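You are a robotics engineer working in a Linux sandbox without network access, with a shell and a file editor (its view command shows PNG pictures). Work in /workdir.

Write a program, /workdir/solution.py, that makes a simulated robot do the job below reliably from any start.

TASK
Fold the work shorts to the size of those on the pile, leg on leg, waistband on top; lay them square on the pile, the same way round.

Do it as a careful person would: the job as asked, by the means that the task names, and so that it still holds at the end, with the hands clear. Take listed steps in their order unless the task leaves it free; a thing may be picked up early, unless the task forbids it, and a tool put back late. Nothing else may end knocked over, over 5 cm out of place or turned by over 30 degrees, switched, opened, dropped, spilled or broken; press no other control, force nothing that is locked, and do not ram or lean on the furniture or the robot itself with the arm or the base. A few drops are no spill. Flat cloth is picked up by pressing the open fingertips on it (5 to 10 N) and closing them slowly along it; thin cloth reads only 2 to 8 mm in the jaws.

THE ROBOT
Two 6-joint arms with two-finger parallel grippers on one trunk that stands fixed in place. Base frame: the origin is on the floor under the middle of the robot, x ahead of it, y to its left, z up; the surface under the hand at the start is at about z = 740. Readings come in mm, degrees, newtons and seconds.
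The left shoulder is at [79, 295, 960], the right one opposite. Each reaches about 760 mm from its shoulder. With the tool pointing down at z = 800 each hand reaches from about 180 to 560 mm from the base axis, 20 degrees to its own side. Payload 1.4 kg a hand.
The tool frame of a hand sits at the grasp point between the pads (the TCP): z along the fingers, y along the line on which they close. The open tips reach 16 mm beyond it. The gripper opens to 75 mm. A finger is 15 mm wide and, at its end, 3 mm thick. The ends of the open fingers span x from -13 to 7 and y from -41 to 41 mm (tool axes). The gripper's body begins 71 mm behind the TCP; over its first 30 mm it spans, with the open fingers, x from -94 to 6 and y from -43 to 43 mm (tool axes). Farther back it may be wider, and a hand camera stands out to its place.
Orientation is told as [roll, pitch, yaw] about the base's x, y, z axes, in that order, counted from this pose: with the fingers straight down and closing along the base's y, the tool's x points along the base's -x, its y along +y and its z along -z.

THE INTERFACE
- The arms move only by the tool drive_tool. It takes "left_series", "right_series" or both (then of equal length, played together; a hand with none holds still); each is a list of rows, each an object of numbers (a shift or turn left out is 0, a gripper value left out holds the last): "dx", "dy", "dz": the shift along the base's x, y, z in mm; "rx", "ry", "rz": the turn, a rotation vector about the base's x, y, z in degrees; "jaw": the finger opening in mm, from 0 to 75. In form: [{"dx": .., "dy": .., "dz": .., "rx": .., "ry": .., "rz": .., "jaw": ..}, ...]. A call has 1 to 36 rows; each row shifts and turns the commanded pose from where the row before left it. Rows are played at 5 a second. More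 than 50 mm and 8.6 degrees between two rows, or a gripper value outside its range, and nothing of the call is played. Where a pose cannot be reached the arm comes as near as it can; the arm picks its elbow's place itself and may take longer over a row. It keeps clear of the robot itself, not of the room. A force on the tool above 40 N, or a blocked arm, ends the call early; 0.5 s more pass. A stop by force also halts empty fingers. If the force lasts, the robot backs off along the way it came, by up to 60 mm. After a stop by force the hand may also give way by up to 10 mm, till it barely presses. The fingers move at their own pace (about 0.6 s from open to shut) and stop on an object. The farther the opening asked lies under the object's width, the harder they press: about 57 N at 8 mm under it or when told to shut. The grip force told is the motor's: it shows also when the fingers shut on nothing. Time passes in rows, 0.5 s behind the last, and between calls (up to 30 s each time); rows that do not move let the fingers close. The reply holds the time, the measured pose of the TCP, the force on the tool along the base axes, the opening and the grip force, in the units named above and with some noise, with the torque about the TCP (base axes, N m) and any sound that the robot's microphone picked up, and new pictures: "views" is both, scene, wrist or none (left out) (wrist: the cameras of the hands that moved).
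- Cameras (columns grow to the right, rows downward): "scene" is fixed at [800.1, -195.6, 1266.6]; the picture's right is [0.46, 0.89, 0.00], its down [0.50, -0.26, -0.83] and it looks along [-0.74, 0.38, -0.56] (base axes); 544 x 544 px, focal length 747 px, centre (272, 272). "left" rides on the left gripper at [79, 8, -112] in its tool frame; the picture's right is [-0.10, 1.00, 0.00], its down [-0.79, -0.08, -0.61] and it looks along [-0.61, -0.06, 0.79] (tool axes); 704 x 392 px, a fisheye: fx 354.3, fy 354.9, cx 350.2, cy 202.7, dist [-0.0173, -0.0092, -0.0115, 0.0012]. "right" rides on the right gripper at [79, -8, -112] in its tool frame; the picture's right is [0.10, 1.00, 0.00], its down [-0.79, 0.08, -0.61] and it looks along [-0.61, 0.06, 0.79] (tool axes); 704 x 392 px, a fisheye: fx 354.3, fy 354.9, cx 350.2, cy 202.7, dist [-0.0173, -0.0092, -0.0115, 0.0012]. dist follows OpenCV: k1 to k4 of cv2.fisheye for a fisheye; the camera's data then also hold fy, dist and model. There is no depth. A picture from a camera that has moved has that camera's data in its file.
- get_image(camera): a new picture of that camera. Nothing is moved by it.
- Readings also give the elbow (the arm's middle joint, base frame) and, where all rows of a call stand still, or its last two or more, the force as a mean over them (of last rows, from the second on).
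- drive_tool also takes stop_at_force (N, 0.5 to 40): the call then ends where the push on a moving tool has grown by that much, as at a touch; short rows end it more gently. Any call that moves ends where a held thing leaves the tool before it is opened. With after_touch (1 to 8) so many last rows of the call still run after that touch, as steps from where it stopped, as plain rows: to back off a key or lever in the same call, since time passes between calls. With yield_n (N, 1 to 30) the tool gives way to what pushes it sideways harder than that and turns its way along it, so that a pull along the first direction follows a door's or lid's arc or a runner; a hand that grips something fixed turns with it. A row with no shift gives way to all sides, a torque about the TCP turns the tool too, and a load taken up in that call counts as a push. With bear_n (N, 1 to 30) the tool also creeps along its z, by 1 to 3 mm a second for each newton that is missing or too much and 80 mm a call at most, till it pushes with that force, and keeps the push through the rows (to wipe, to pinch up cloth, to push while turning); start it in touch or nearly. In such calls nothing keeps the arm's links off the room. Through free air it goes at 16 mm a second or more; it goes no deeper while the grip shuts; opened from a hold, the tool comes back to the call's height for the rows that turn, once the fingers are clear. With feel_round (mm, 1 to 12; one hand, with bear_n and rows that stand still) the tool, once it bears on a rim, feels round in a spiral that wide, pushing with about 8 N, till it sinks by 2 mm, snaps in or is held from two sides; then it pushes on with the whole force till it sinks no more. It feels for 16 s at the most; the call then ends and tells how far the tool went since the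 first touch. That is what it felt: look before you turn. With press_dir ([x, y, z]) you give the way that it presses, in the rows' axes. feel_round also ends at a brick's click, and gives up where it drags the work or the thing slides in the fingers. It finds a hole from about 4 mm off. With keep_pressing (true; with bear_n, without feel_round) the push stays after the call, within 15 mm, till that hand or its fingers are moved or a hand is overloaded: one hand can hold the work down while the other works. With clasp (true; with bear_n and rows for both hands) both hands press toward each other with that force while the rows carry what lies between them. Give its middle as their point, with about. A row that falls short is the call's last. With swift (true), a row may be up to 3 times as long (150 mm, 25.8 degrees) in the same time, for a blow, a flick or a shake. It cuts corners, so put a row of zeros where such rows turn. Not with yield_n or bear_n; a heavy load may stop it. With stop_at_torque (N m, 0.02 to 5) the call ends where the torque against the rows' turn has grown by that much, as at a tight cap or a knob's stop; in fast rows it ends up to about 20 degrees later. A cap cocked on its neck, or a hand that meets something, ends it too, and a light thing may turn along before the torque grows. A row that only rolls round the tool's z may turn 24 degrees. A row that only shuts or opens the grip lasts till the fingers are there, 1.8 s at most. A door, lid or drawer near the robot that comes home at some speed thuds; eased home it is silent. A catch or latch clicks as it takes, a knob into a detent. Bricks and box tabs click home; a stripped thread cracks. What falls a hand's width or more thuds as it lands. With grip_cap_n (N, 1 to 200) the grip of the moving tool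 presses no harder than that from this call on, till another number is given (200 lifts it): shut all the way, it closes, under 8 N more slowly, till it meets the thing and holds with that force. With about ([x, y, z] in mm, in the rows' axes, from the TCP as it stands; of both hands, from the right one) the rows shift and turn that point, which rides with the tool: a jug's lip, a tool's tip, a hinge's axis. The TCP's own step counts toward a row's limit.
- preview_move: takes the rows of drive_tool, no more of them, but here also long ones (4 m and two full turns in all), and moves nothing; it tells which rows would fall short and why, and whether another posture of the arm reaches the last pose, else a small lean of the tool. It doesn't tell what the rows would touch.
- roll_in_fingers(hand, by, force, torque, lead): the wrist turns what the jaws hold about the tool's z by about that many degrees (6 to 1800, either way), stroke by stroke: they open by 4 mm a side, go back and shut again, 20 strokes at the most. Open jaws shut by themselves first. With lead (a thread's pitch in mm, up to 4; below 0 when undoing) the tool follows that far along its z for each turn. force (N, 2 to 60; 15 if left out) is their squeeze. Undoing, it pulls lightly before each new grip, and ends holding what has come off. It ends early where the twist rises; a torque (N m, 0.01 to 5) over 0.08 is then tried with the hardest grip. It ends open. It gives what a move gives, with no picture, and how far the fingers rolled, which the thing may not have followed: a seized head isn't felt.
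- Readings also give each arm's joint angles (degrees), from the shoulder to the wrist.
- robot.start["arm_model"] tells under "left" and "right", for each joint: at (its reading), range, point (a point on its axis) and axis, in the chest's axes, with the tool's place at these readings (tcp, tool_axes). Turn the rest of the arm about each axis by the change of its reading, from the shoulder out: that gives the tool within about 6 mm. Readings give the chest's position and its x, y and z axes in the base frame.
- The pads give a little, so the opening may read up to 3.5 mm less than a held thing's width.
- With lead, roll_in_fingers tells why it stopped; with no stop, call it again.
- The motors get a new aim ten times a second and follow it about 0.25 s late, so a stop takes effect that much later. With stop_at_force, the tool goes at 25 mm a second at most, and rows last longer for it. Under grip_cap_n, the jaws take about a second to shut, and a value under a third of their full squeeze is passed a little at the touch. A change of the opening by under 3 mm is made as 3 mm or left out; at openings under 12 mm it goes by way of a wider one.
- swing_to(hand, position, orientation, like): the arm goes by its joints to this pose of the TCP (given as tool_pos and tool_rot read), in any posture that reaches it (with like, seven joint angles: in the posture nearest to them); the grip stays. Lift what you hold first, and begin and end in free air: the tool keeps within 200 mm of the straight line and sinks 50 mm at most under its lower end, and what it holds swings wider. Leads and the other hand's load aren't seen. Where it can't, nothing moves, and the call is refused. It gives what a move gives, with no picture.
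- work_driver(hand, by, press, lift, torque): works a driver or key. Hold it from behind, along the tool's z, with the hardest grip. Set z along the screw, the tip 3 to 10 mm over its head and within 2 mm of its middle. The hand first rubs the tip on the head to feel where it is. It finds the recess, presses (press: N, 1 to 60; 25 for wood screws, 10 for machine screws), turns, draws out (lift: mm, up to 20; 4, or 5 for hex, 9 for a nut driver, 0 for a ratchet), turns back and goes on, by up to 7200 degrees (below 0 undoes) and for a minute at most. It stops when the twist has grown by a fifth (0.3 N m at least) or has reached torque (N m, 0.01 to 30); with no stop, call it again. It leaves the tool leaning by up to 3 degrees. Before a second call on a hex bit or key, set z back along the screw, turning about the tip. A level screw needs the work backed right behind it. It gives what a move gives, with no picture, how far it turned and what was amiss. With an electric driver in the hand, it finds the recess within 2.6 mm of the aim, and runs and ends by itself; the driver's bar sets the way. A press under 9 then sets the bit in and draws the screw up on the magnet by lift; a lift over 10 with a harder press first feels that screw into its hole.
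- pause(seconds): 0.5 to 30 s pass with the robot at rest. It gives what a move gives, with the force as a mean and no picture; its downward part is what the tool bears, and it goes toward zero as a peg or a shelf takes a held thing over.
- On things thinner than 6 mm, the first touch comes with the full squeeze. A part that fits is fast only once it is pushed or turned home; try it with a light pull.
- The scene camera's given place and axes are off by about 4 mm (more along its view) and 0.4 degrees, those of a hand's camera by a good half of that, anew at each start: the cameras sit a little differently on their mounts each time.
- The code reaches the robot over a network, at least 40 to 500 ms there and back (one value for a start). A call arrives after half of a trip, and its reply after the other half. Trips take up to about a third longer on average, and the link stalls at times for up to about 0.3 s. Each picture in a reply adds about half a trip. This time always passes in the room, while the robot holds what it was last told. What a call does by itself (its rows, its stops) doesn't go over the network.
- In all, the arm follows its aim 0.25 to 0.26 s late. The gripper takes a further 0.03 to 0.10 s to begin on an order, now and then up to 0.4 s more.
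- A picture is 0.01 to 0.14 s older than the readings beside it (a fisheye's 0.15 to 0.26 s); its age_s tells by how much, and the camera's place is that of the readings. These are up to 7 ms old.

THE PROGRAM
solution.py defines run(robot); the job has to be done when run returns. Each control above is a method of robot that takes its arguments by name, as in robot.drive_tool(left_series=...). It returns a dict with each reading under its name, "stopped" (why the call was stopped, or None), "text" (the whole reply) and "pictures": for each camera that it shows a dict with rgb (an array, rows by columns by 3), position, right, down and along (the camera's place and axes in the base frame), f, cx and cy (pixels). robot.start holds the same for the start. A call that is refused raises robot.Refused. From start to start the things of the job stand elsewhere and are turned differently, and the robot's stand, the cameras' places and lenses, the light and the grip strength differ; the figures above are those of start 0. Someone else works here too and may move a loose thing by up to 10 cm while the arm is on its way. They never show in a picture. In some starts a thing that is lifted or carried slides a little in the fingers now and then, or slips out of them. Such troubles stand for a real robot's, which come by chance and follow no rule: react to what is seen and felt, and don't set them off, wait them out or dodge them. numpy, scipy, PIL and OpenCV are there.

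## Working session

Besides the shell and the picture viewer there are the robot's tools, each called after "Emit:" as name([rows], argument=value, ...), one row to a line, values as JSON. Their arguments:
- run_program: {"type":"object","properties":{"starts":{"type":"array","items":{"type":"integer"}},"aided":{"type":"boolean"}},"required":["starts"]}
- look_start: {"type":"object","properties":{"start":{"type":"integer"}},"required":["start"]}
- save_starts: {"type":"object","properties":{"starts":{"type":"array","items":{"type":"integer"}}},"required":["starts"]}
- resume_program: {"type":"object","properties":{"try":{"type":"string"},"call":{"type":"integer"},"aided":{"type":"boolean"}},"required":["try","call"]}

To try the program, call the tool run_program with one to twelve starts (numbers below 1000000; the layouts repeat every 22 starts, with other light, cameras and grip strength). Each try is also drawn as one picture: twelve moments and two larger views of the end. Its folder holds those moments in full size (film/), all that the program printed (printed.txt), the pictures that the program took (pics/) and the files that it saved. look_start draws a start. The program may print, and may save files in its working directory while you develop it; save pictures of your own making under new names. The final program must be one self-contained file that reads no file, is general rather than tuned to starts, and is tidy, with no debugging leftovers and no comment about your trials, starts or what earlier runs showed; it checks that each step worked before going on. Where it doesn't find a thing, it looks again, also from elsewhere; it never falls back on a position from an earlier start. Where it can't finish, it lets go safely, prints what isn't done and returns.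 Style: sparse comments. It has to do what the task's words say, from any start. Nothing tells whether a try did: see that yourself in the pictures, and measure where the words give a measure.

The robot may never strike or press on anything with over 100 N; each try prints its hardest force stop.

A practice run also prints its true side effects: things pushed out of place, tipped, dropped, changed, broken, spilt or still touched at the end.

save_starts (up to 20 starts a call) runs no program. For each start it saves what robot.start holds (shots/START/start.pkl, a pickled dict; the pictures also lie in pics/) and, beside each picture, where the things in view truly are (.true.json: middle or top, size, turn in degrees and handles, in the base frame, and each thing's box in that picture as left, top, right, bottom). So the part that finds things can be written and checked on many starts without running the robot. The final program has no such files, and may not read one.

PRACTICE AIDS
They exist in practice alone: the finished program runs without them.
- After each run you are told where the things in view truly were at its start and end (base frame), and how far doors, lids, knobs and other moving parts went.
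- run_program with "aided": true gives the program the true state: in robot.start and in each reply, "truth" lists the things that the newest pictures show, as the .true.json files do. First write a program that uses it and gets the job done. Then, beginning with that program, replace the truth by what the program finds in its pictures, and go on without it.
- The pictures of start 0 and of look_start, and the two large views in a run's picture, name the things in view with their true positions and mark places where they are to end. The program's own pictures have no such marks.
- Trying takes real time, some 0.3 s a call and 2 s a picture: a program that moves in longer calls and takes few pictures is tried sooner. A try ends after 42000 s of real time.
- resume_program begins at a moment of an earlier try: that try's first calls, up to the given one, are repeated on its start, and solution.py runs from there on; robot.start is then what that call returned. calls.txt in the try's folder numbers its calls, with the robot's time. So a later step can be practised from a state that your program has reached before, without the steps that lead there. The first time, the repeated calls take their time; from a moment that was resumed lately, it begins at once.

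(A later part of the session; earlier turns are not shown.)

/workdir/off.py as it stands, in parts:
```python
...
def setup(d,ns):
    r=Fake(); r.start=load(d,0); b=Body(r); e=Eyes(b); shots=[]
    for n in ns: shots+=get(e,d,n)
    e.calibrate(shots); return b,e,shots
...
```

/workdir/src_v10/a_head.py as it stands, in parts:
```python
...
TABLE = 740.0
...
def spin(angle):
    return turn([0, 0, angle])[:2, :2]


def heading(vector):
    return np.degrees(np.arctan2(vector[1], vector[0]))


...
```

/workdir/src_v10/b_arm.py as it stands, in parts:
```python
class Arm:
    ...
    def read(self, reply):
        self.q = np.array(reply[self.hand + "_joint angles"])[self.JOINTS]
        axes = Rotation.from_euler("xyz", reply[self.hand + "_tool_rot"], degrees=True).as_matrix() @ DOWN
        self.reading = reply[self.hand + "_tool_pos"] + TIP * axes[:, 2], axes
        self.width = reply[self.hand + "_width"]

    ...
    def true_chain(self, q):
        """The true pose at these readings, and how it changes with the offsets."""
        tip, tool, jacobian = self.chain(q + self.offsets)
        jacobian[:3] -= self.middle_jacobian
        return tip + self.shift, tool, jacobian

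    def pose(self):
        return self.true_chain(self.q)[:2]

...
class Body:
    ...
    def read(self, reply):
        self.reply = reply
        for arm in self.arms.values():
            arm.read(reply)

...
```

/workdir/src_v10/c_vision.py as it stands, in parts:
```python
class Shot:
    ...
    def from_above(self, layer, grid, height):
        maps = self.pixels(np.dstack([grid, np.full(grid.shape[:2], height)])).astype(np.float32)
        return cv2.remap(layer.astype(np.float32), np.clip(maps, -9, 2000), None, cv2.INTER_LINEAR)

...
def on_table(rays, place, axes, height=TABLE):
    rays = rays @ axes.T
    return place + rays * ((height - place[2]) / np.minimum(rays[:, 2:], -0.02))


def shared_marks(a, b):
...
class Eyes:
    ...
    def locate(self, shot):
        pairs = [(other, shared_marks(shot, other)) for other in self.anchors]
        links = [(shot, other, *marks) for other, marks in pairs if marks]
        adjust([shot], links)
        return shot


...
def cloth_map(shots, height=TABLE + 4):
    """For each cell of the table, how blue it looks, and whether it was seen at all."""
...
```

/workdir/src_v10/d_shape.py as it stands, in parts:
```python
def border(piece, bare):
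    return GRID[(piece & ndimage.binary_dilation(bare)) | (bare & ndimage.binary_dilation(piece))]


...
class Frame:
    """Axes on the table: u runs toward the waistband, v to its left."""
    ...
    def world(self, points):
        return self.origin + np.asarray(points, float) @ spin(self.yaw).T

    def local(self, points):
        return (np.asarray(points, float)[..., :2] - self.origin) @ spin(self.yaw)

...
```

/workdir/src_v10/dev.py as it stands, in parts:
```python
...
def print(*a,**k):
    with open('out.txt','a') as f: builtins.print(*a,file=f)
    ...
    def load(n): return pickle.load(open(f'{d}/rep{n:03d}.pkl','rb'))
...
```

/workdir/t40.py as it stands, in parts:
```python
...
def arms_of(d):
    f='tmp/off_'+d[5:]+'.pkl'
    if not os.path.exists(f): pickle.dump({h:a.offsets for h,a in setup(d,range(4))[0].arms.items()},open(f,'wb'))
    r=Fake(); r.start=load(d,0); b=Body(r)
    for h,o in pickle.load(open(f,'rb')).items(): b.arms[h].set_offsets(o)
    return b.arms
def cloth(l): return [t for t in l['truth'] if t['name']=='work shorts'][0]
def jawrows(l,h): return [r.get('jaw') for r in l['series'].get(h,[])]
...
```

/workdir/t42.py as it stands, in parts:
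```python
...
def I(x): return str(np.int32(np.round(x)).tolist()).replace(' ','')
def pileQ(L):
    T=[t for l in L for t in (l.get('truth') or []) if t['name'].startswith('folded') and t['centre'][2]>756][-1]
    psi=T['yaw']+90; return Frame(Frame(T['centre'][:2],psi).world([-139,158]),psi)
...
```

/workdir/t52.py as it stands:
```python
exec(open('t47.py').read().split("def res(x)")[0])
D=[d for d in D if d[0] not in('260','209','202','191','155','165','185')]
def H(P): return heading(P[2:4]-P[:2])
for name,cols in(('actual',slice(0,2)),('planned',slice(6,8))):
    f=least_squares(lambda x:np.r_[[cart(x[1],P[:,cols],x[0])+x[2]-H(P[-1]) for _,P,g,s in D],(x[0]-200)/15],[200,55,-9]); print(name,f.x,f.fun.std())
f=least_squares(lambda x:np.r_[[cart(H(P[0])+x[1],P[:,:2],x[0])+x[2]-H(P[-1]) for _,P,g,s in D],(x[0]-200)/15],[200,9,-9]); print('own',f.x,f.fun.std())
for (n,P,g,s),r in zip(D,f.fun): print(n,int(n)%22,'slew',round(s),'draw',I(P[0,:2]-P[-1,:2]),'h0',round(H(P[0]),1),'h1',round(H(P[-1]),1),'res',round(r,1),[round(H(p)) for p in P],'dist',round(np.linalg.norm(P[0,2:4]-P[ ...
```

View /workdir/tmp/a.png

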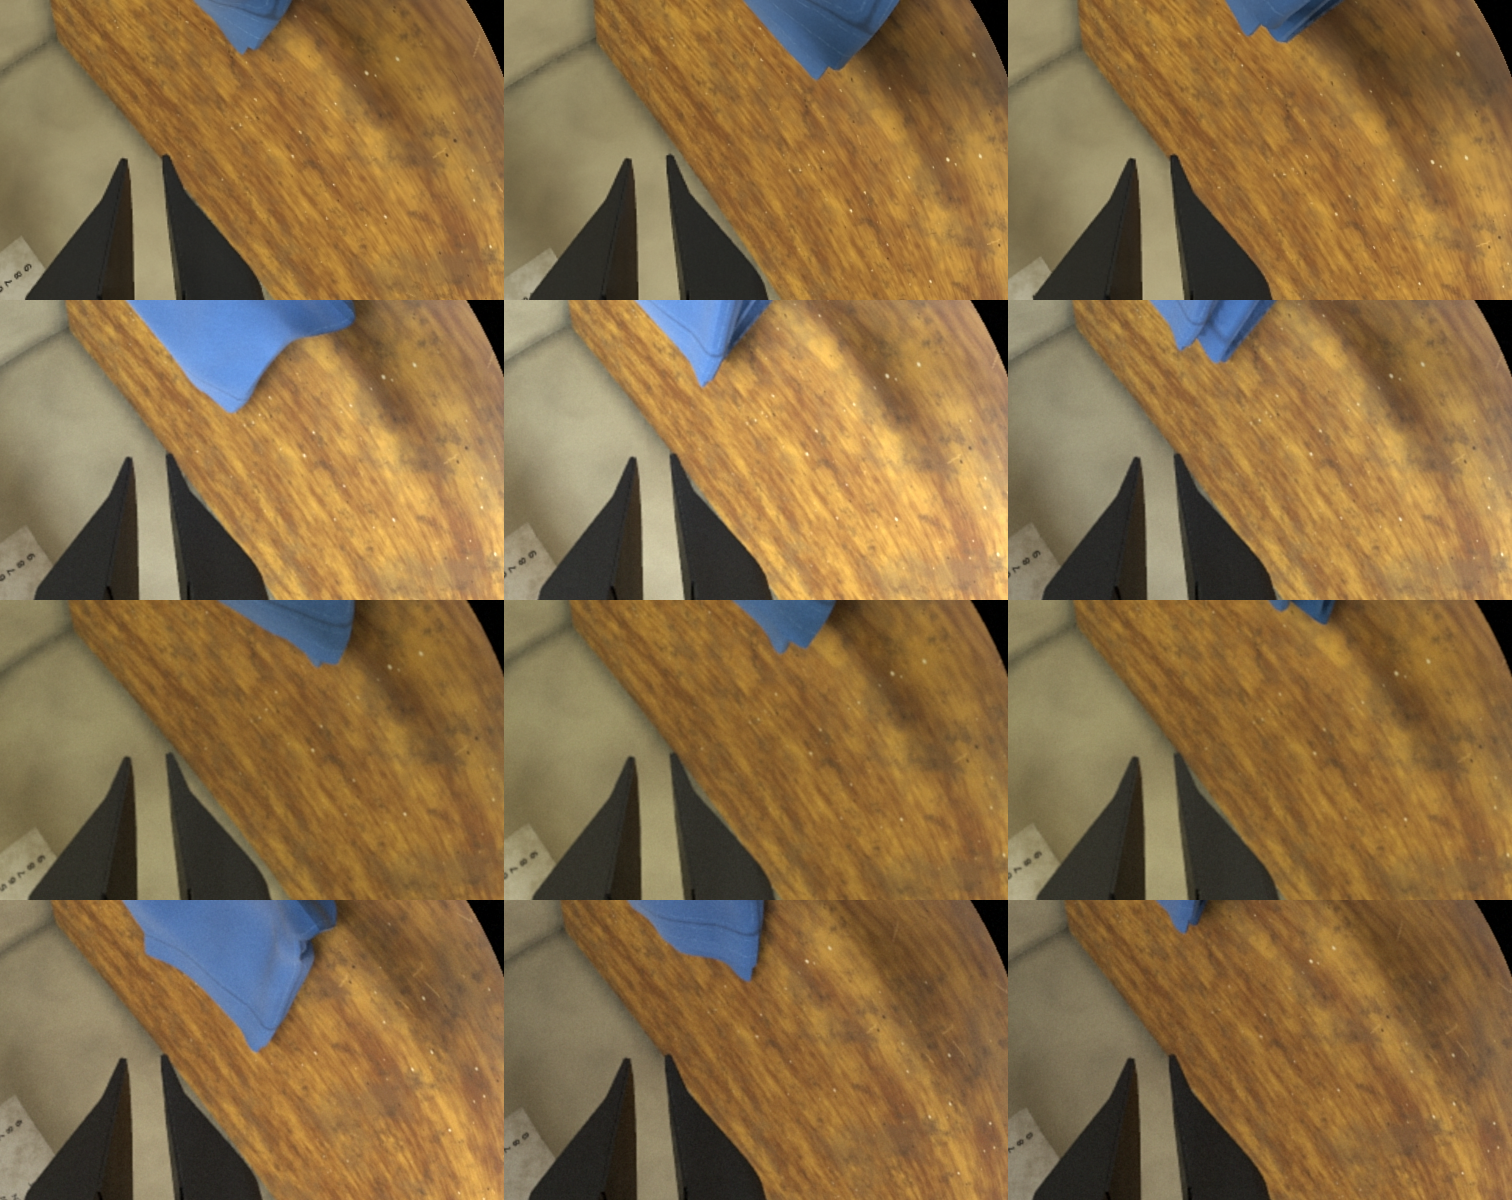

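```bash
cd /workdir && cat > t62.py <<'E'
# cache located watch shots
exec(open('t42.py').read().split("if __name__=='__main__':\n for")[0])
import re
for d in sys.argv[1:]:
    f='tmp/w_'+d[5:]+'.pkl'
    if os.path.exists(f): continue
    txt=open(d+'/out.txt').read(); ns=[int(x) for x in re.findall(r'WATCH (\d+)',txt)]
    if not ns: continue
    b,e,_=setup(d,range(4)); L=pickle.load(open(d+'/log.pkl','rb')); Q=pileQ(L)
    x,y,a,l=map(float,re.findall(r'PILE \[ *(\S+) +(\S+) *\] (\S+) L (\d+)',txt)[-1]); F=Frame(Frame([x,y],a).world([-l/2,158]),a)
    out=[]
    for n in ns:
        s=[s for s in get(e,d,n) if s.arm][0]; raw=(s.place.copy(),s.axes.copy())
        links=sum(len(m[0]) for m in (shared_marks(s,o) for o in e.anchors) if m); e.locate(s)
        t=cloth(L[n-1]); out.append(dict(s=s,raw=raw,links=links,hand=b.arms['right'].pose()[0],c=np.array(t['own_corners']+[t['neck']])))
    pickle.dump((F,Q,out),open(f,'wb'))
E
(python3 t62.py runs/042_start33[0-5] & python3 t62.py runs/042_start33[89] runs/042_start34*; wait)
cat > t63.py <<'E'
exec(open('t42.py').read().split("if __name__=='__main__':\n for")[0])
ims=[];E=[]
for d in sys.argv[1:]:
    F,Q,out=pickle.load(open('tmp/w_'+d[5:]+'.pkl','rb')); row=[]
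    print(d[14:],'my (270,0) is',I(Q.local(F.world([270,0]))))
    for o in out:
        s=o['s']; hand=F.local(o['hand']); nk=F.local(o['c'][4]); z=o['c'][4,2]
        blue,seen=cloth_map([s],TABLE+8); rim=F.local(border(blue>0,seen&(blue<=0)))
        u,v=np.meshgrid(420-np.arange(300.),220-np.arange(300.),indexing='ij'); im=s.from_above(s.rgb,F.world(np.dstack([u,v])),TABLE+8).astype(np.uint8)[...,::-1].copy()
        P=lambda p:(int(220-p[1]),int(420-p[0]))
        for p in rim: cv2.circle(im,P(p),0,(0,255,255),-1)
        cv2.circle(im,P(nk),3,(0,0,255),-1); cv2.rectangle(im,P((0,0)),P((275,-317)),(0,255,0),1)
        ap=s.place+(o['c'][4]-s.place)*(TABLE+8-s.place[2])/(z-s.place[2]); cv2.circle(im,P(F.local(ap)),3,(255,255,255),1)
        row.append(im)
        r=(o['c'][4]-s.place)@s.axes; rawp=on_table(r[None],*o['raw'],z)[0]
        print('   links',o['links'],'raw-located',I(F.local(rawp)-nk),'cam',I(F.local(s.place)),int(s.place[2]),'neck',I(nk),z,'rim',len(rim))
    ims.append(np.hstack(row))
cv2.imwrite('tmp/a.png',np.vstack(ims[:6])); cv2.imwrite('tmp/b.png',np.vstack(ims[6:] or ims))
E
python3 t63.py runs/042_*
```

```text
330 my (270,0) is [274,1]
   links 256 raw-located [15,-13] cam [63,89] 946 neck [315,54] 748.0 rim 155
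   links 255 raw-located [-3,-15] cam [77,55] 955 neck [290,44] 751.0 rim 167
   links 299 raw-located [-6,-14] cam [84,22] 954 neck [274,29] 775.0 rim 209
   links 259 raw-located [14,-8] cam [80,21] 946 neck [277,5] 787.0 rim 196
   links 272 raw-located [14,-12] cam [81,24] 942 neck [271,-17] 787.0 rim 147
331 my (270,0) is [276,2]
   links 235 raw-located [1,-1] cam [27,184] 953 neck [361,149] 750.0 rim 523
   links 295 raw-located [-7,-6] cam [27,161] 956 neck [320,107] 748.0 rim 417
   links 246 raw-located [5,-10] cam [23,162] 953 neck [291,65] 745.0 rim 321
   links 248 raw-located [7,-11] cam [24,161] 952 neck [289,35] 763.0 rim 301
   links 249 raw-located [11,-16] cam [23,162] 953 neck [272,-23] 781.0 rim 212
332 my (270,0) is [275,3]
   links 221 raw-located [9,-16] cam [114,95] 949 neck [322,35] 741.0 rim 178
   links 250 raw-located [8,-14] cam [116,90] 953 neck [305,20] 747.0 rim 153
   links 245 raw-located [6,-15] cam [119,86] 955 neck [285,14] 758.0 rim 112
   links 231 raw-located [12,-21] cam [114,68] 940 neck [251,15] 764.0 rim 129
   links 227 raw-located [4,-16] cam [116,65] 946 neck [230,-3] 771.0 rim 84
333 my (270,0) is [274,-2]
   links 268 raw-located [8,-2] cam [-31,72] 954 neck [321,39] 742.0 rim 434
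   links 284 raw-located [14,-4] cam [-30,71] 954 neck [294,29] 758.0 rim 353
   links 267 raw-located [16,-5] cam [-29,71] 954 neck [280,11] 776.0 rim 328
   links 266 raw-located [18,-7] cam [-29,71] 953 neck [282,-10] 777.0 rim 305
   links 277 raw-located [20,-8] cam [-29,71] 954 neck [274,-33] 777.0 rim 282
334 my (270,0) is [274,2]
   links 226 raw-located [-7,-6] cam [72,96] 941 neck [313,69] 751.0 rim 379
   links 256 raw-located [-4,-4] cam [73,92] 944 neck [309,46] 751.0 rim 382
   links 231 raw-located [-2,-6] cam [73,92] 944 neck [289,36] 755.0 rim 329
   links 239 raw-located [-2,-6] cam [73,92] 944 neck [254,37] 766.0 rim 253
   links 220 raw-located [-1,-7] cam [73,92] 944 neck [234,20] 787.0 rim 195
335 my (270,0) is [275,3]
   links 240 raw-located [-9,-7] cam [133,89] 948 neck [311,11] 744.0 rim 181
   links 218 raw-located [-4,-8] cam [134,86] 951 neck [309,-1] 753.0 rim 167
   links 229 raw-located [-4,-7] cam [133,86] 952 neck [302,-10] 769.0 rim 151
   links 224 raw-located [-4,-8] cam [134,86] 951 neck [286,-8] 774.0 rim 125
   links 230 raw-located [-4,-9] cam [133,85] 952 neck [265,-19] 776.0 rim 85
338 my (270,0) is [277,0]
   links 212 raw-located [8,-9] cam [79,68] 947 neck [312,20] 748.0 rim 244
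   links 243 raw-located [3,-7] cam [83,60] 951 neck [300,12] 772.0 rim 229
   links 240 raw-located [7,-11] cam [82,61] 950 neck [287,2] 780.0 rim 206
   links 214 raw-located [8,-12] cam [83,60] 950 neck [288,-13] 780.0 rim 199
   links 221 raw-located [8,-13] cam [83,61] 950 neck [285,-31] 781.0 rim 187
339 my (270,0) is [278,5]
   links 188 raw-located [-3,-5] cam [-18,172] 951 neck [338,185] 750.0 rim 528
   links 191 raw-located [-9,-5] cam [-18,135] 956 neck [288,140] 751.0 rim 430
   links 186 raw-located [12,-10] cam [-21,135] 950 neck [261,83] 748.0 rim 302
   links 241 raw-located [15,-13] cam [-21,136] 951 neck [265,44] 746.0 rim 234
   links 234 raw-located [20,-16] cam [-21,136] 950 neck [252,10] 782.0 rim 130
340 my (270,0) is [278,-3]
   links 239 raw-located [8,-5] cam [-41,70] 951 neck [324,78] 744.0 rim 440
   links 267 raw-located [12,-6] cam [-39,64] 951 neck [286,63] 747.0 rim 325
   links 261 raw-located [14,-7] cam [-40,63] 950 neck [265,35] 771.0 rim 255
   links 258 raw-located [17,-8] cam [-40,64] 950 neck [275,14] 778.0 rim 236
   links 254 raw-located [18,-10] cam [-40,63] 951 neck [277,-13] 778.0 rim 210
341 my (270,0) is [276,3]
   links 249 raw-located [-17,-5] cam [41,158] 956 neck [361,99] 744.0 rim 473
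   links 258 raw-located [-11,-6] cam [43,150] 960 neck [331,65] 743.0 rim 377
   links 261 raw-located [-4,-11] cam [42,151] 959 neck [300,37] 745.0 rim 282
   links 255 raw-located [-2,-12] cam [43,150] 959 neck [298,5] 762.0 rim 244
   links 264 raw-located [1,-15] cam [42,150] 959 neck [283,-40] 773.0 rim 201
342 my (270,0) is [278,3]
   links 239 raw-located [0,-10] cam [60,82] 954 neck [317,59] 742.0 rim 264
   links 245 raw-located [-16,-9] cam [65,59] 961 neck [301,42] 742.0 rim 251
   links 255 raw-located [-7,-10] cam [66,45] 958 neck [289,27] 754.0 rim 259
   links 269 raw-located [-8,-9] cam [67,30] 957 neck [275,16] 770.0 rim 277
   links 266 raw-located [-9,-9] cam [70,13] 957 neck [262,2] 776.0 rim 264
345 my (270,0) is [278,3]
   links 280 raw-located [-4,-12] cam [95,96] 950 neck [320,48] 748.0 rim 133
   links 251 raw-located [-1,-13] cam [97,93] 952 neck [303,33] 756.0 rim 77
   links 274 raw-located [-3,-11] cam [98,92] 952 neck [288,24] 769.0 rim 37
   links 252 raw-located [-22,-8] cam [105,83] 962 neck [254,24] 778.0 rim 0
   links 272 raw-located [-3,-16] cam [101,82] 951 neck [233,9] 793.0 rim 0
```

View /workdir/tmp/a.png

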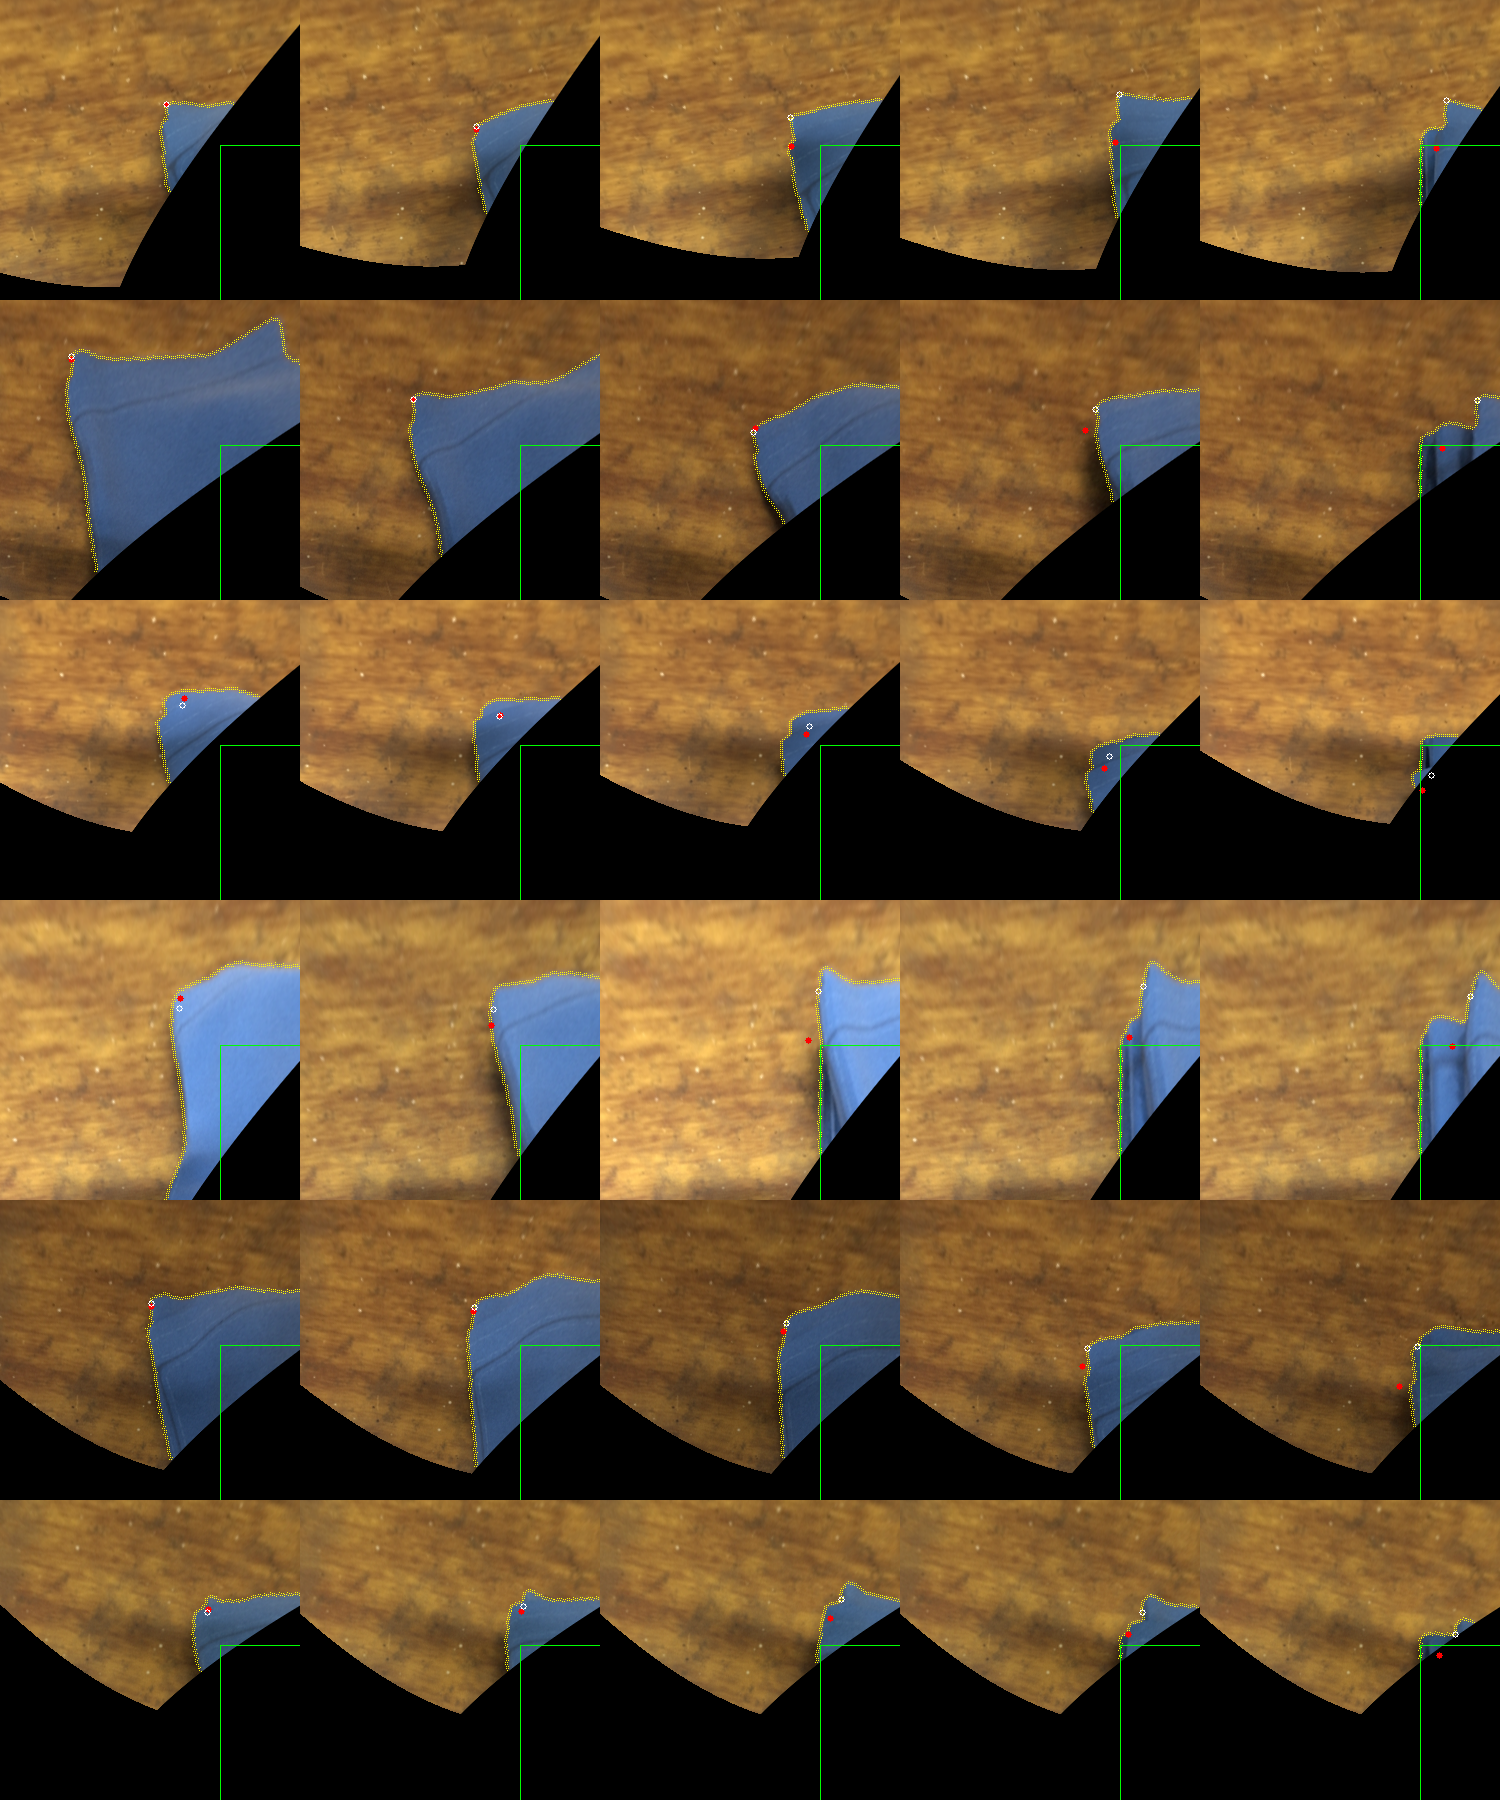

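```bash
cd /workdir && cat > t64.py <<'E'
exec(open('t42.py').read().split("if __name__=='__main__':\n for")[0])
import re
D=[]
for d in sys.argv[1:]:
    F,Q,out=pickle.load(open('tmp/w_'+d[5:]+'.pkl','rb')); txt=open(d+'/out.txt').read(); L=pickle.load(open(d+'/log.pkl','rb')); A=arms_of(d)
    half=np.array(eval(re.findall(r'HALF .*\((\[\[.*\]\]),',txt)[-1])); end=np.array(eval(re.findall(r'REL (\[\[.*?\]\])',txt)[-1]))
    k=int(re.findall(r'WATCH (\d+)',txt)[0])-1; e=[i for i,l in enumerate(L) if jawrows(l,'right')==[20,35]][0]; a=A['right']; act=[];pl=[]
    for l in L[k:e]: a.read(l); act.append(F.local(a.pose()[0])); pl.append(F.local(a.true_chain(l['st']['right'][0])[0]))
    o=out[0]; hand=F.local(o['hand']); blue,seen=cloth_map([o['s']],TABLE+12); u,v=(F.local(border(blue>0,seen&(blue<=0)))-hand).T
    m=v[(abs(u-185)<25)&(abs(v-240)<60)]
    left=end[4,1]-min(half[4,1],0); right=end[:2,1].min()
    D.append(dict(n=d[14:],seam=np.median(m),far=np.median(u[(abs(v-190)<25)&(u>180)]),act=np.array(act),pl=np.array(pl),left=left,right=right,mid=(left+right+317)/2,end=end,k=len(m)))
def sim(x,seam,path,more=0):
    th=np.degrees((seam-x[2])/185)*x[3]+more; bar=spin(x[1])@[x[0],0]; axle=path[0]+spin(th)@bar
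    for a,b in zip(path,path[1:]):
        for p in np.linspace(a,b,12)[1:]: axle=p+(axle-p)*x[0]/np.linalg.norm(axle-p)
    return path[-1,1]+260+215*np.radians(heading(axle-path[-1])-x[1])
if __name__=='__main__':
  for key in('act','pl'):
   for y in ('mid','left','right'):
    f=least_squares(lambda x:np.r_[[sim(x,d['seam'],d[key])+x[4]-d[y] for d in D],(x[1]-52)/2,x[4]/5],[180,52,235,1,0]); print(key,y,f.x.round(2).tolist(),f.fun.round().tolist(),f.fun[:len(D)].std().round(1))
  for d in D: print(d['n'],round(d['seam']),round(d['far']),d['k'],I(d['act'][0]),I(d['act'][-1]),I(d['pl'][-1]),d['left'],d['right'],d['mid'])
E
python3 t64.py runs/042_*; python3 t52.py runs/029_* runs/035_* runs/040_* runs/042_* | grep -E '^(own|3[34])'
```

```text
act mid [163.48, 53.13, 238.15, 0.88, -1.88] [-9.0, 14.0, -10.0, 6.0, -3.0, 12.0, -1.0, -20.0, -0.0, 18.0, 7.0, -13.0, 1.0, -0.0] 11.1
act left [155.31, 55.16, 236.58, 1.95, -5.26] [1.0, 18.0, -11.0, 2.0, -1.0, 6.0, -1.0, -30.0, 2.0, 24.0, -1.0, -8.0, 2.0, -1.0] 12.9
act right [167.34, 107.79, -468.22, -0.28, -92.93] [-20.0, 13.0, -8.0, 11.0, -6.0, 17.0, -2.0, -7.0, -3.0, 14.0, 13.0, -17.0, 28.0, -19.0] 12.3
pl mid [148.5, 50.32, 246.27, 0.86, 2.79] [-6.0, 11.0, -9.0, 9.0, -3.0, 8.0, -1.0, -18.0, -5.0, 16.0, 9.0, -11.0, -1.0, 1.0] 10.0
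pl left [142.47, 52.38, 240.04, 2.0, -0.64] [4.0, 15.0, -11.0, 5.0, -0.0, 2.0, -1.0, -28.0, -2.0, 22.0, 1.0, -6.0, 0.0, -0.0] 11.8
pl right [151.26, 105.3, -355.86, -0.35, -88.77] [-17.0, 11.0, -8.0, 13.0, -6.0, 14.0, -2.0, -5.0, -8.0, 12.0, 15.0, -15.0, 27.0, -18.0] 11.4
330 246 218 50 [93,-188] [32,-256] [32,-262] -15 -310 -4.0
331 254 215 50 [140,-102] [33,-264] [30,-277] -21 -325 -14.5
332 242 232 52 [93,-182] [32,-258] [29,-260] 20 -296 20.5
333 232 247 50 [93,-184] [31,-259] [32,-266] -33 -339 -27.5
334 253 231 50 [92,-183] [32,-257] [30,-262] 24 -300 20.5
335 236 243 36 [74,-211] [33,-261] [27,-266] -9 -329 -10.5
338 228 244 50 [74,-204] [32,-252] [32,-260] -26 -317 -13.0
339 248 208 130 [138,-87] [32,-260] [31,-270] 16 -309 12.0
340 249 235 50 [97,-167] [32,-257] [29,-263] -17 -327 -13.5
341 241 227 50 [126,-127] [33,-257] [28,-268] -34 -326 -21.5
342 257 231 50 [92,-187] [34,-259] [32,-260] 17 -332 1.0
345 236 235 49 [91,-181] [34,-255] [32,-256] 14 -282 24.5
own [186.2   8.3  -5.9] 1.8837179358114444
330 0 slew 15 draw [63,67] h0 45.8 h1 43.6 res -0.6 [46, 46, 51, 52, 56, 56, 49, 49, 43, 44, 44] dist 328 339
331 1 slew 29 draw [109,161] h0 47.6 h1 44.4 res 3.5 [48, 48, 53, 52, 55, 55, 49, 49, 42, 43, 44, 44] dist 334 340
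332 2 slew 9 draw [63,74] h0 42.3 h1 50.9 res -4.2 [42, 42, 42, 39, 38, 37, 37, 47, 47, 52, 51, 51] dist 316 323
333 3 slew 44 draw [64,73] h0 42.6 h1 41.1 res 0.3 [43, 42, 50, 50, 53, 53, 46, 46, 41, 41, 41] dist 320 332
334 4 slew 15 draw [62,72] h0 47.7 h1 52.8 res -2.9 [48, 48, 42, 42, 40, 40, 49, 49, 54, 53, 53] dist 336 343
335 5 slew 7 draw [41,50] h0 42.1 h1 45.3 res 0.7 [42, 42, 37, 37, 34, 34, 40, 40, 45, 45, 45] dist 325 335
338 8 slew 16 draw [43,47] h0 41.5 h1 39.4 res 2.1 [42, 42, 46, 46, 50, 50, 44, 44, 39, 40, 39] dist 327 335
339 9 slew 45 draw [110,170] h0 52.5 h1 49.6 res -2.3 [52, 52, 60, 60, 63, 63, 55, 55, 50, 49, 50, 50] dist 338 348
340 10 slew 54 draw [68,88] h0 45.3 h1 42.9 res -0.6 [45, 45, 55, 55, 60, 60, 51, 51, 43, 43, 43] dist 335 345
341 11 slew 25 draw [95,128] h0 42.8 h1 39.8 res 4.6 [43, 43, 46, 46, 50, 50, 45, 44, 38, 40, 40] dist 326 330
342 12 slew 15 draw [58,72] h0 46.9 h1 48.5 res -0.8 [47, 47, 48, 48, 48, 47, 48, 48, 48, 49] dist 333 346
345 15 slew 25 draw [59,73] h0 43.9 h1 52.0 res -3.8 [44, 44, 41, 41, 39, 38, 48, 48, 52, 52] dist 323 330
```

```bash
cd /workdir && cat > t65.py <<'E'
# step data of the draw: hand, rotation of upper and lower half
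exec(open('t42.py').read().split("if __name__=='__main__':\n for")[0])
import re
def data(d):
    f='tmp/s_'+d[5:]+'.pkl'
    if os.path.exists(f): return pickle.load(open(f,'rb'))
    L=pickle.load(open(d+'/log.pkl','rb')); A=arms_of(d); ks=[i for i,l in enumerate(L) if jawrows(l,'left')==[20,35]]
    if not ks: return None
    k=ks[0]; e=[i for i,l in enumerate(L) if jawrows(l,'right')==[20,35]][0]; Q=pileQ(L); a=A['right']; P=[]
    for i in [k+1]+[i for i in range(k+2,e) if 'right' in L[i]['series']]:
        l=L[i]; a.read(l); t=cloth(l); P.append(np.vstack([Q.local(a.pose()[0]),Q.local(a.true_chain(l['st']['right'][0])[0]),Q.local(np.array(t['own_corners']+[t['neck']]))]))
    r=dict(n=d[14:],P=np.array(P)); pickle.dump(r,open(f,'wb')); return r
def rot(p):
    r=p[2:]-p[0]; return np.array([heading(r[:2].mean(0))+18.5,heading(r[2:4].mean(0))-15.5,heading(r[4])-46.5])
if __name__=='__main__':
  D=[x for x in map(data,sys.argv[1:]) if x and x['n'] not in('276','209','202','260','191')]
  def run(x,P,th,col=0):
    T=[th]
    for a,b in zip(np.vstack([P[:1,0],P[1:-1,col]]),P[1:,col]):
        for s in np.arange(.5,8)/8:
            off=(a+s*(b-a)-[30,-250])/100; L=x[0]+x[2]*off.sum(); al=x[1]+x[3]*off[0]+x[4]*off[1]
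            th=th+np.degrees(np.linalg.norm(b-a)/8/L*np.sin(np.radians(heading(a-b)-al-th)))
        T.append(th)
    return np.array(T)
  W=np.array([.25,.35,.4])
  for col in (0,1):
   for pr in (1e-3,30):
    def res(x): return np.concatenate([(run(x,d['P'],rot(d['P'][0])@W,col)-[rot(p)@W for p in d['P']])[[2,-1]]*[.3,1] for d in D]+[x[2:]/pr])
    f=least_squares(res,[180,52,0,0,0]); print(col,f.x,f.fun[:-3].reshape(-1,2).std(0)/[.3,1])
  for d,r in sorted(zip(D,f.fun[:-3].reshape(-1,2)),key=lambda x:int(x[0]['n'])%22): print(d['n'],int(d['n'])%22,I(d['P'][0,0]-d['P'][-1,0]),I(d['P'][2,0]-d['P'][-1,0]),rot(d['P'][0]),rot(d['P'][2]),rot(d['P'][-1]),r/[.3,1])
E
python3 t65.py runs/029_* runs/030_* runs/035_* runs/040_* runs/042_*
```

```text
0 [162.8  49.6   0.    0.    0. ] [3.3 2.1]
0 [229.3  43.7  -4.9  26.9 -14.7] [1.2 1.9]
1 [159.7  50.5   0.    0.    0. ] [3.1 2.3]
1 [223.9  47.4  16.1  26.4 -22.1] [1.3 2. ]
198 0 [41,49] [20,23] [-4.3 -5.4 -3.6] [-2.7 -4.6 -3.9] [-2.1 -4.1 -3.3] [0.3 0.5]
286 0 [37,49] [19,22] [-0.9 -3.9 -2.1] [ 1.7 -1.7 -0.5] [ 2.3 -1.3 -0.1] [-0.9 -0.8]
330 0 [63,68] [58,-1] [-1.9 -2.1 -0.7] [12.2  9.1  9.1] [-0.7 -3.1 -2.8] [-4.2 -2.2]
199 1 [112,153] [79,47] [-3.4  0.9  1.9] [ 7.9 10.2  9.1] [-3.9 -2.2 -2.3] [-1.7  2.4]
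221 1 [112,154] [78,47] [ 0.1 -1.4 -0.3] [14.3 10.5 10.5] [4.2 0.1 0.2] [-4.2 -1.7]
243 1 [96,133] [77,35] [-1.8 -3.4 -3.1] [10.7  8.7  8.9] [-2.5 -4.4 -4.6] [-2.2  2.5]
331 1 [109,161] [74,53] [-1.7 -1.   1.1] [8.6 7.6 8.5] [-2.7 -3.3 -2.1] [-1.   3.1]
200 2 [52,61] [25,28] [ 0.  -3.9 -2.6] [ 2.7 -2.1 -0.7] [ 3.3 -1.5 -0.2] [-1.2 -1.2]
288 2 [48,63] [23,29] [ 2.1 -4.6 -4.2] [ 3.9 -3.6 -3.2] [ 4.6 -3.1 -2.9] [0.5 0.6]
332 2 [63,74] [4,74] [-1.8 -2.7 -4.2] [-6.6 -8.8 -9.7] [7.2 5.  4.3] [-0.8 -2.9]
289 3 [48,66] [25,30] [ 0.8 -2.7 -0.7] [3.8 0.4 2.6] [4.3 0.8 2.9] [-1.6 -1.7]
333 3 [63,73] [58,-2] [-9.5 -4.7 -3.9] [2.5 5.5 6.7] [-9.1 -6.7 -5.4] [-2.1  0.1]
290 4 [41,50] [20,22] [-2.2 -0.3  0.6] [0.1 1.3 2.4] [-0.1  0.7  1.6] [-1.2  1.2]
334 4 [62,71] [5,69] [-1.4  1.1  1.2] [-7.2 -5.8 -6.3] [5.  6.5 6.2] [-0.2 -0.8]
203 5 [40,58] [20,39] [-1.   1.9  0.8] [-0.5  1.  -0.3] [0.1 2.3 1.4] [0.5 0.8]
335 5 [40,48] [-3,57] [-8.4 -5.  -4.4] [-15.6 -12.5 -12.1] [-4.6 -1.2 -1.2] [0.9 0.5]
292 6 [57,73] [28,34] [-6.3 -5.3 -2.4] [-3.5 -3.4 -1. ] [-2.9 -2.9 -0.4] [-0.1  0.3]
205 7 [41,55] [20,23] [-4.4 -0.8 -1.2] [-1.5  1.4  1.4] [-1.1  2.   1.5] [-1.4 -1.6]
206 8 [41,47] [20,22] [-7.6 -1.3 -1.1] [-4.9 -0.1  0.5] [-3.6  1.1  1.5] [-1.  -1.7]
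338 8 [42,47] [46,-8] [-2.5 -7.  -5. ] [8.7 2.2 3.2] [-3.  -8.4 -7. ] [-1.1  1.2]
229 9 [112,169] [88,36] [-1.1 -2.6 -1.9] [11.8  8.2  8.9] [-0.6 -5.2 -5.3] [0.9 1.7]
251 9 [107,249] [112,-23] [4.  0.1 1.6] [30.8 20.8 20.9] [-0.8 -8.7 -7.8] [-2.1  1.4]
273 9 [105,249] [111,-21] [ 3.  -2.8  0.4] [29.  20.3 22.7] [-2.  -8.3 -5.4] [-3.1  0.2]
295 9 [105,170] [81,36] [2.7 4.4 4.3] [18.9 18.6 16.6] [7.8 6.3 5.1] [-3.7 -5.6]
339 9 [109,171] [85,36] [-2.   4.3  6. ] [15.1 17.8 16.9] [1.  2.9 3.2] [-3.6 -2.5]
208 10 [54,63] [26,28] [-0.8 -3.4 -3.2] [ 2.  -1.5 -1.2] [ 2.7 -1.  -0.9] [-1.2 -1.1]
296 10 [60,74] [31,37] [-0.1 -1.  -1.6] [3.  1.5 0.6] [4.5 2.4 1.3] [-1.4 -1.8]
340 10 [68,88] [74,-14] [-5.  -1.6 -1.2] [13.2 14.4 13.8] [-4.9 -3.6 -3.6] [-4.2 -3.6]
231 11 [91,139] [62,52] [-0.2 -0.2  0.7] [7.8 6.7 6.8] [ 0.2 -0.5  0.4] [-0.7  0.3]
253 11 [98,140] [68,55] [ 0.5 -1.2 -0.3] [9.  5.4 5.7] [ 1.6 -1.9 -0.5] [-0.6  0.1]
275 11 [100,120] [63,52] [-3.2 -3.4 -2.9] [3.4 2.6 2.4] [-0.8 -2.7 -3. ] [-1.1  2.7]
297 11 [95,127] [65,39] [-6.8 -3.  -1.2] [0.6 4.1 5.8] [-8.9 -6.1 -4.8] [0.5 5.1]
341 11 [93,128] [65,42] [-3.8 -4.4 -3.7] [4.2 2.6 3.6] [-4.6 -7.2 -6.3] [0.  3.9]
298 12 [42,49] [21,23] [-9.3  2.3  0.1] [-6.8  3.7  1. ] [-6.6  3.5  0.1] [-1.2 -0.4]
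320 12 [44,49] [23,24] [-12.9   0.9  -1.2] [-10.9   1.8  -0.5] [-10.2   2.5  -0.4] [-0.6 -0.5]
342 12 [58,72] [27,33] [-19.9   0.5   0.4] [-16.6   2.4   1.1] [-15.5   3.1   2. ] [-0.9 -1.2]
211 13 [44,46] [21,19] [-1.9 -2.9 -3. ] [-0.2 -2.  -2.1] [ 0.5 -1.7 -2.3] [-0.7 -0.1]
299 13 [43,48] [20,19] [-9.1 -7.2 -6.4] [-6.5 -5.1 -4.7] [-5.2 -4.4 -4.3] [-0.7 -0.5]
278 14 [40,49] [19,20] [ 3.5 -2.  -3.1] [ 7.   0.8 -0.2] [8.2 1.5 0.2] [-2.2 -2.3]
300 14 [44,50] [22,21] [-1.3 -5.4 -3.2] [ 0.3 -4.  -2.2] [ 0.8 -4.  -2.5] [-0.4  0.2]
213 15 [42,49] [20,22] [ 0.5 -4.4 -4.3] [ 2.1 -3.2 -4.1] [ 3.  -2.5 -3.4] [ 0.  -0.2]
301 15 [42,50] [21,23] [-3.1 -6.4 -5.3] [-1.6 -5.5 -5.3] [-0.9 -4.9 -4.7] [0.5 0.4]
345 15 [58,73] [2,69] [ 2.3 -3.8 -2.6] [-3.  -9.7 -7.9] [12.   4.7  5.6] [-1.  -3.3]
280 16 [67,86] [32,43] [-1.3 -1.   1.1] [1.9 1.3 2.4] [3.2 2.4 3.6] [-1.1 -1.9]
302 16 [71,81] [36,40] [-4.2 -1.1 -0.6] [0.1 1.2 0.7] [0.6 1.3 0.8] [-2.  -1.8]
215 17 [44,50] [23,25] [-1.9 -4.7 -3. ] [ 0.3 -3.6 -2. ] [-0.6 -4.1 -2.5] [-0.3  2.2]
237 17 [41,51] [18,24] [-3.8 -4.3 -3.4] [-2.1 -3.  -2.7] [-2.4 -2.6 -2.5] [0.1 2.1]
281 17 [41,53] [22,26] [-5.1 -4.  -3.3] [-1.8 -1.9 -2. ] [-1.5 -1.6 -1.8] [-0.6  0.7]
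303 17 [47,52] [24,28] [-7.  -1.1 -1.3] [-4.8 -0.2 -0.7] [-4.7 -0.3 -1. ] [-0.   1.3]
238 18 [68,85] [46,27] [-3.1 -3.6 -2.6] [5.2 3.3 4.4] [ 0.2 -1.6 -0.8] [-1.8 -1.5]
283 19 [38,53] [19,23] [-7.2 -5.7 -4.7] [-5.1 -3.8 -3.8] [-4.  -3.  -2.9] [0.2 0. ]
305 19 [39,50] [20,23] [-2.9 -2.4 -1.5] [-0.2 -0.1  1. ] [0.9 0.9 1.7] [-0.8 -1.4]
284 20 [65,89] [31,44] [-3.3 -3.7 -3.4] [ 0.1 -0.6 -0.6] [-0.2 -0.4 -0. ] [-0.7  1.6]
306 20 [43,51] [21,26] [-3.9 -0.6 -0.8] [-2.7 -0.4 -0.3] [-3.5 -1.1 -1. ] [0.1 1.6]
307 21 [62,71] [29,33] [-6.4 -2.2 -1.6] [-4.8 -2.3 -1. ] [-6.6 -4.1 -3.1] [0.6 3.9]
```

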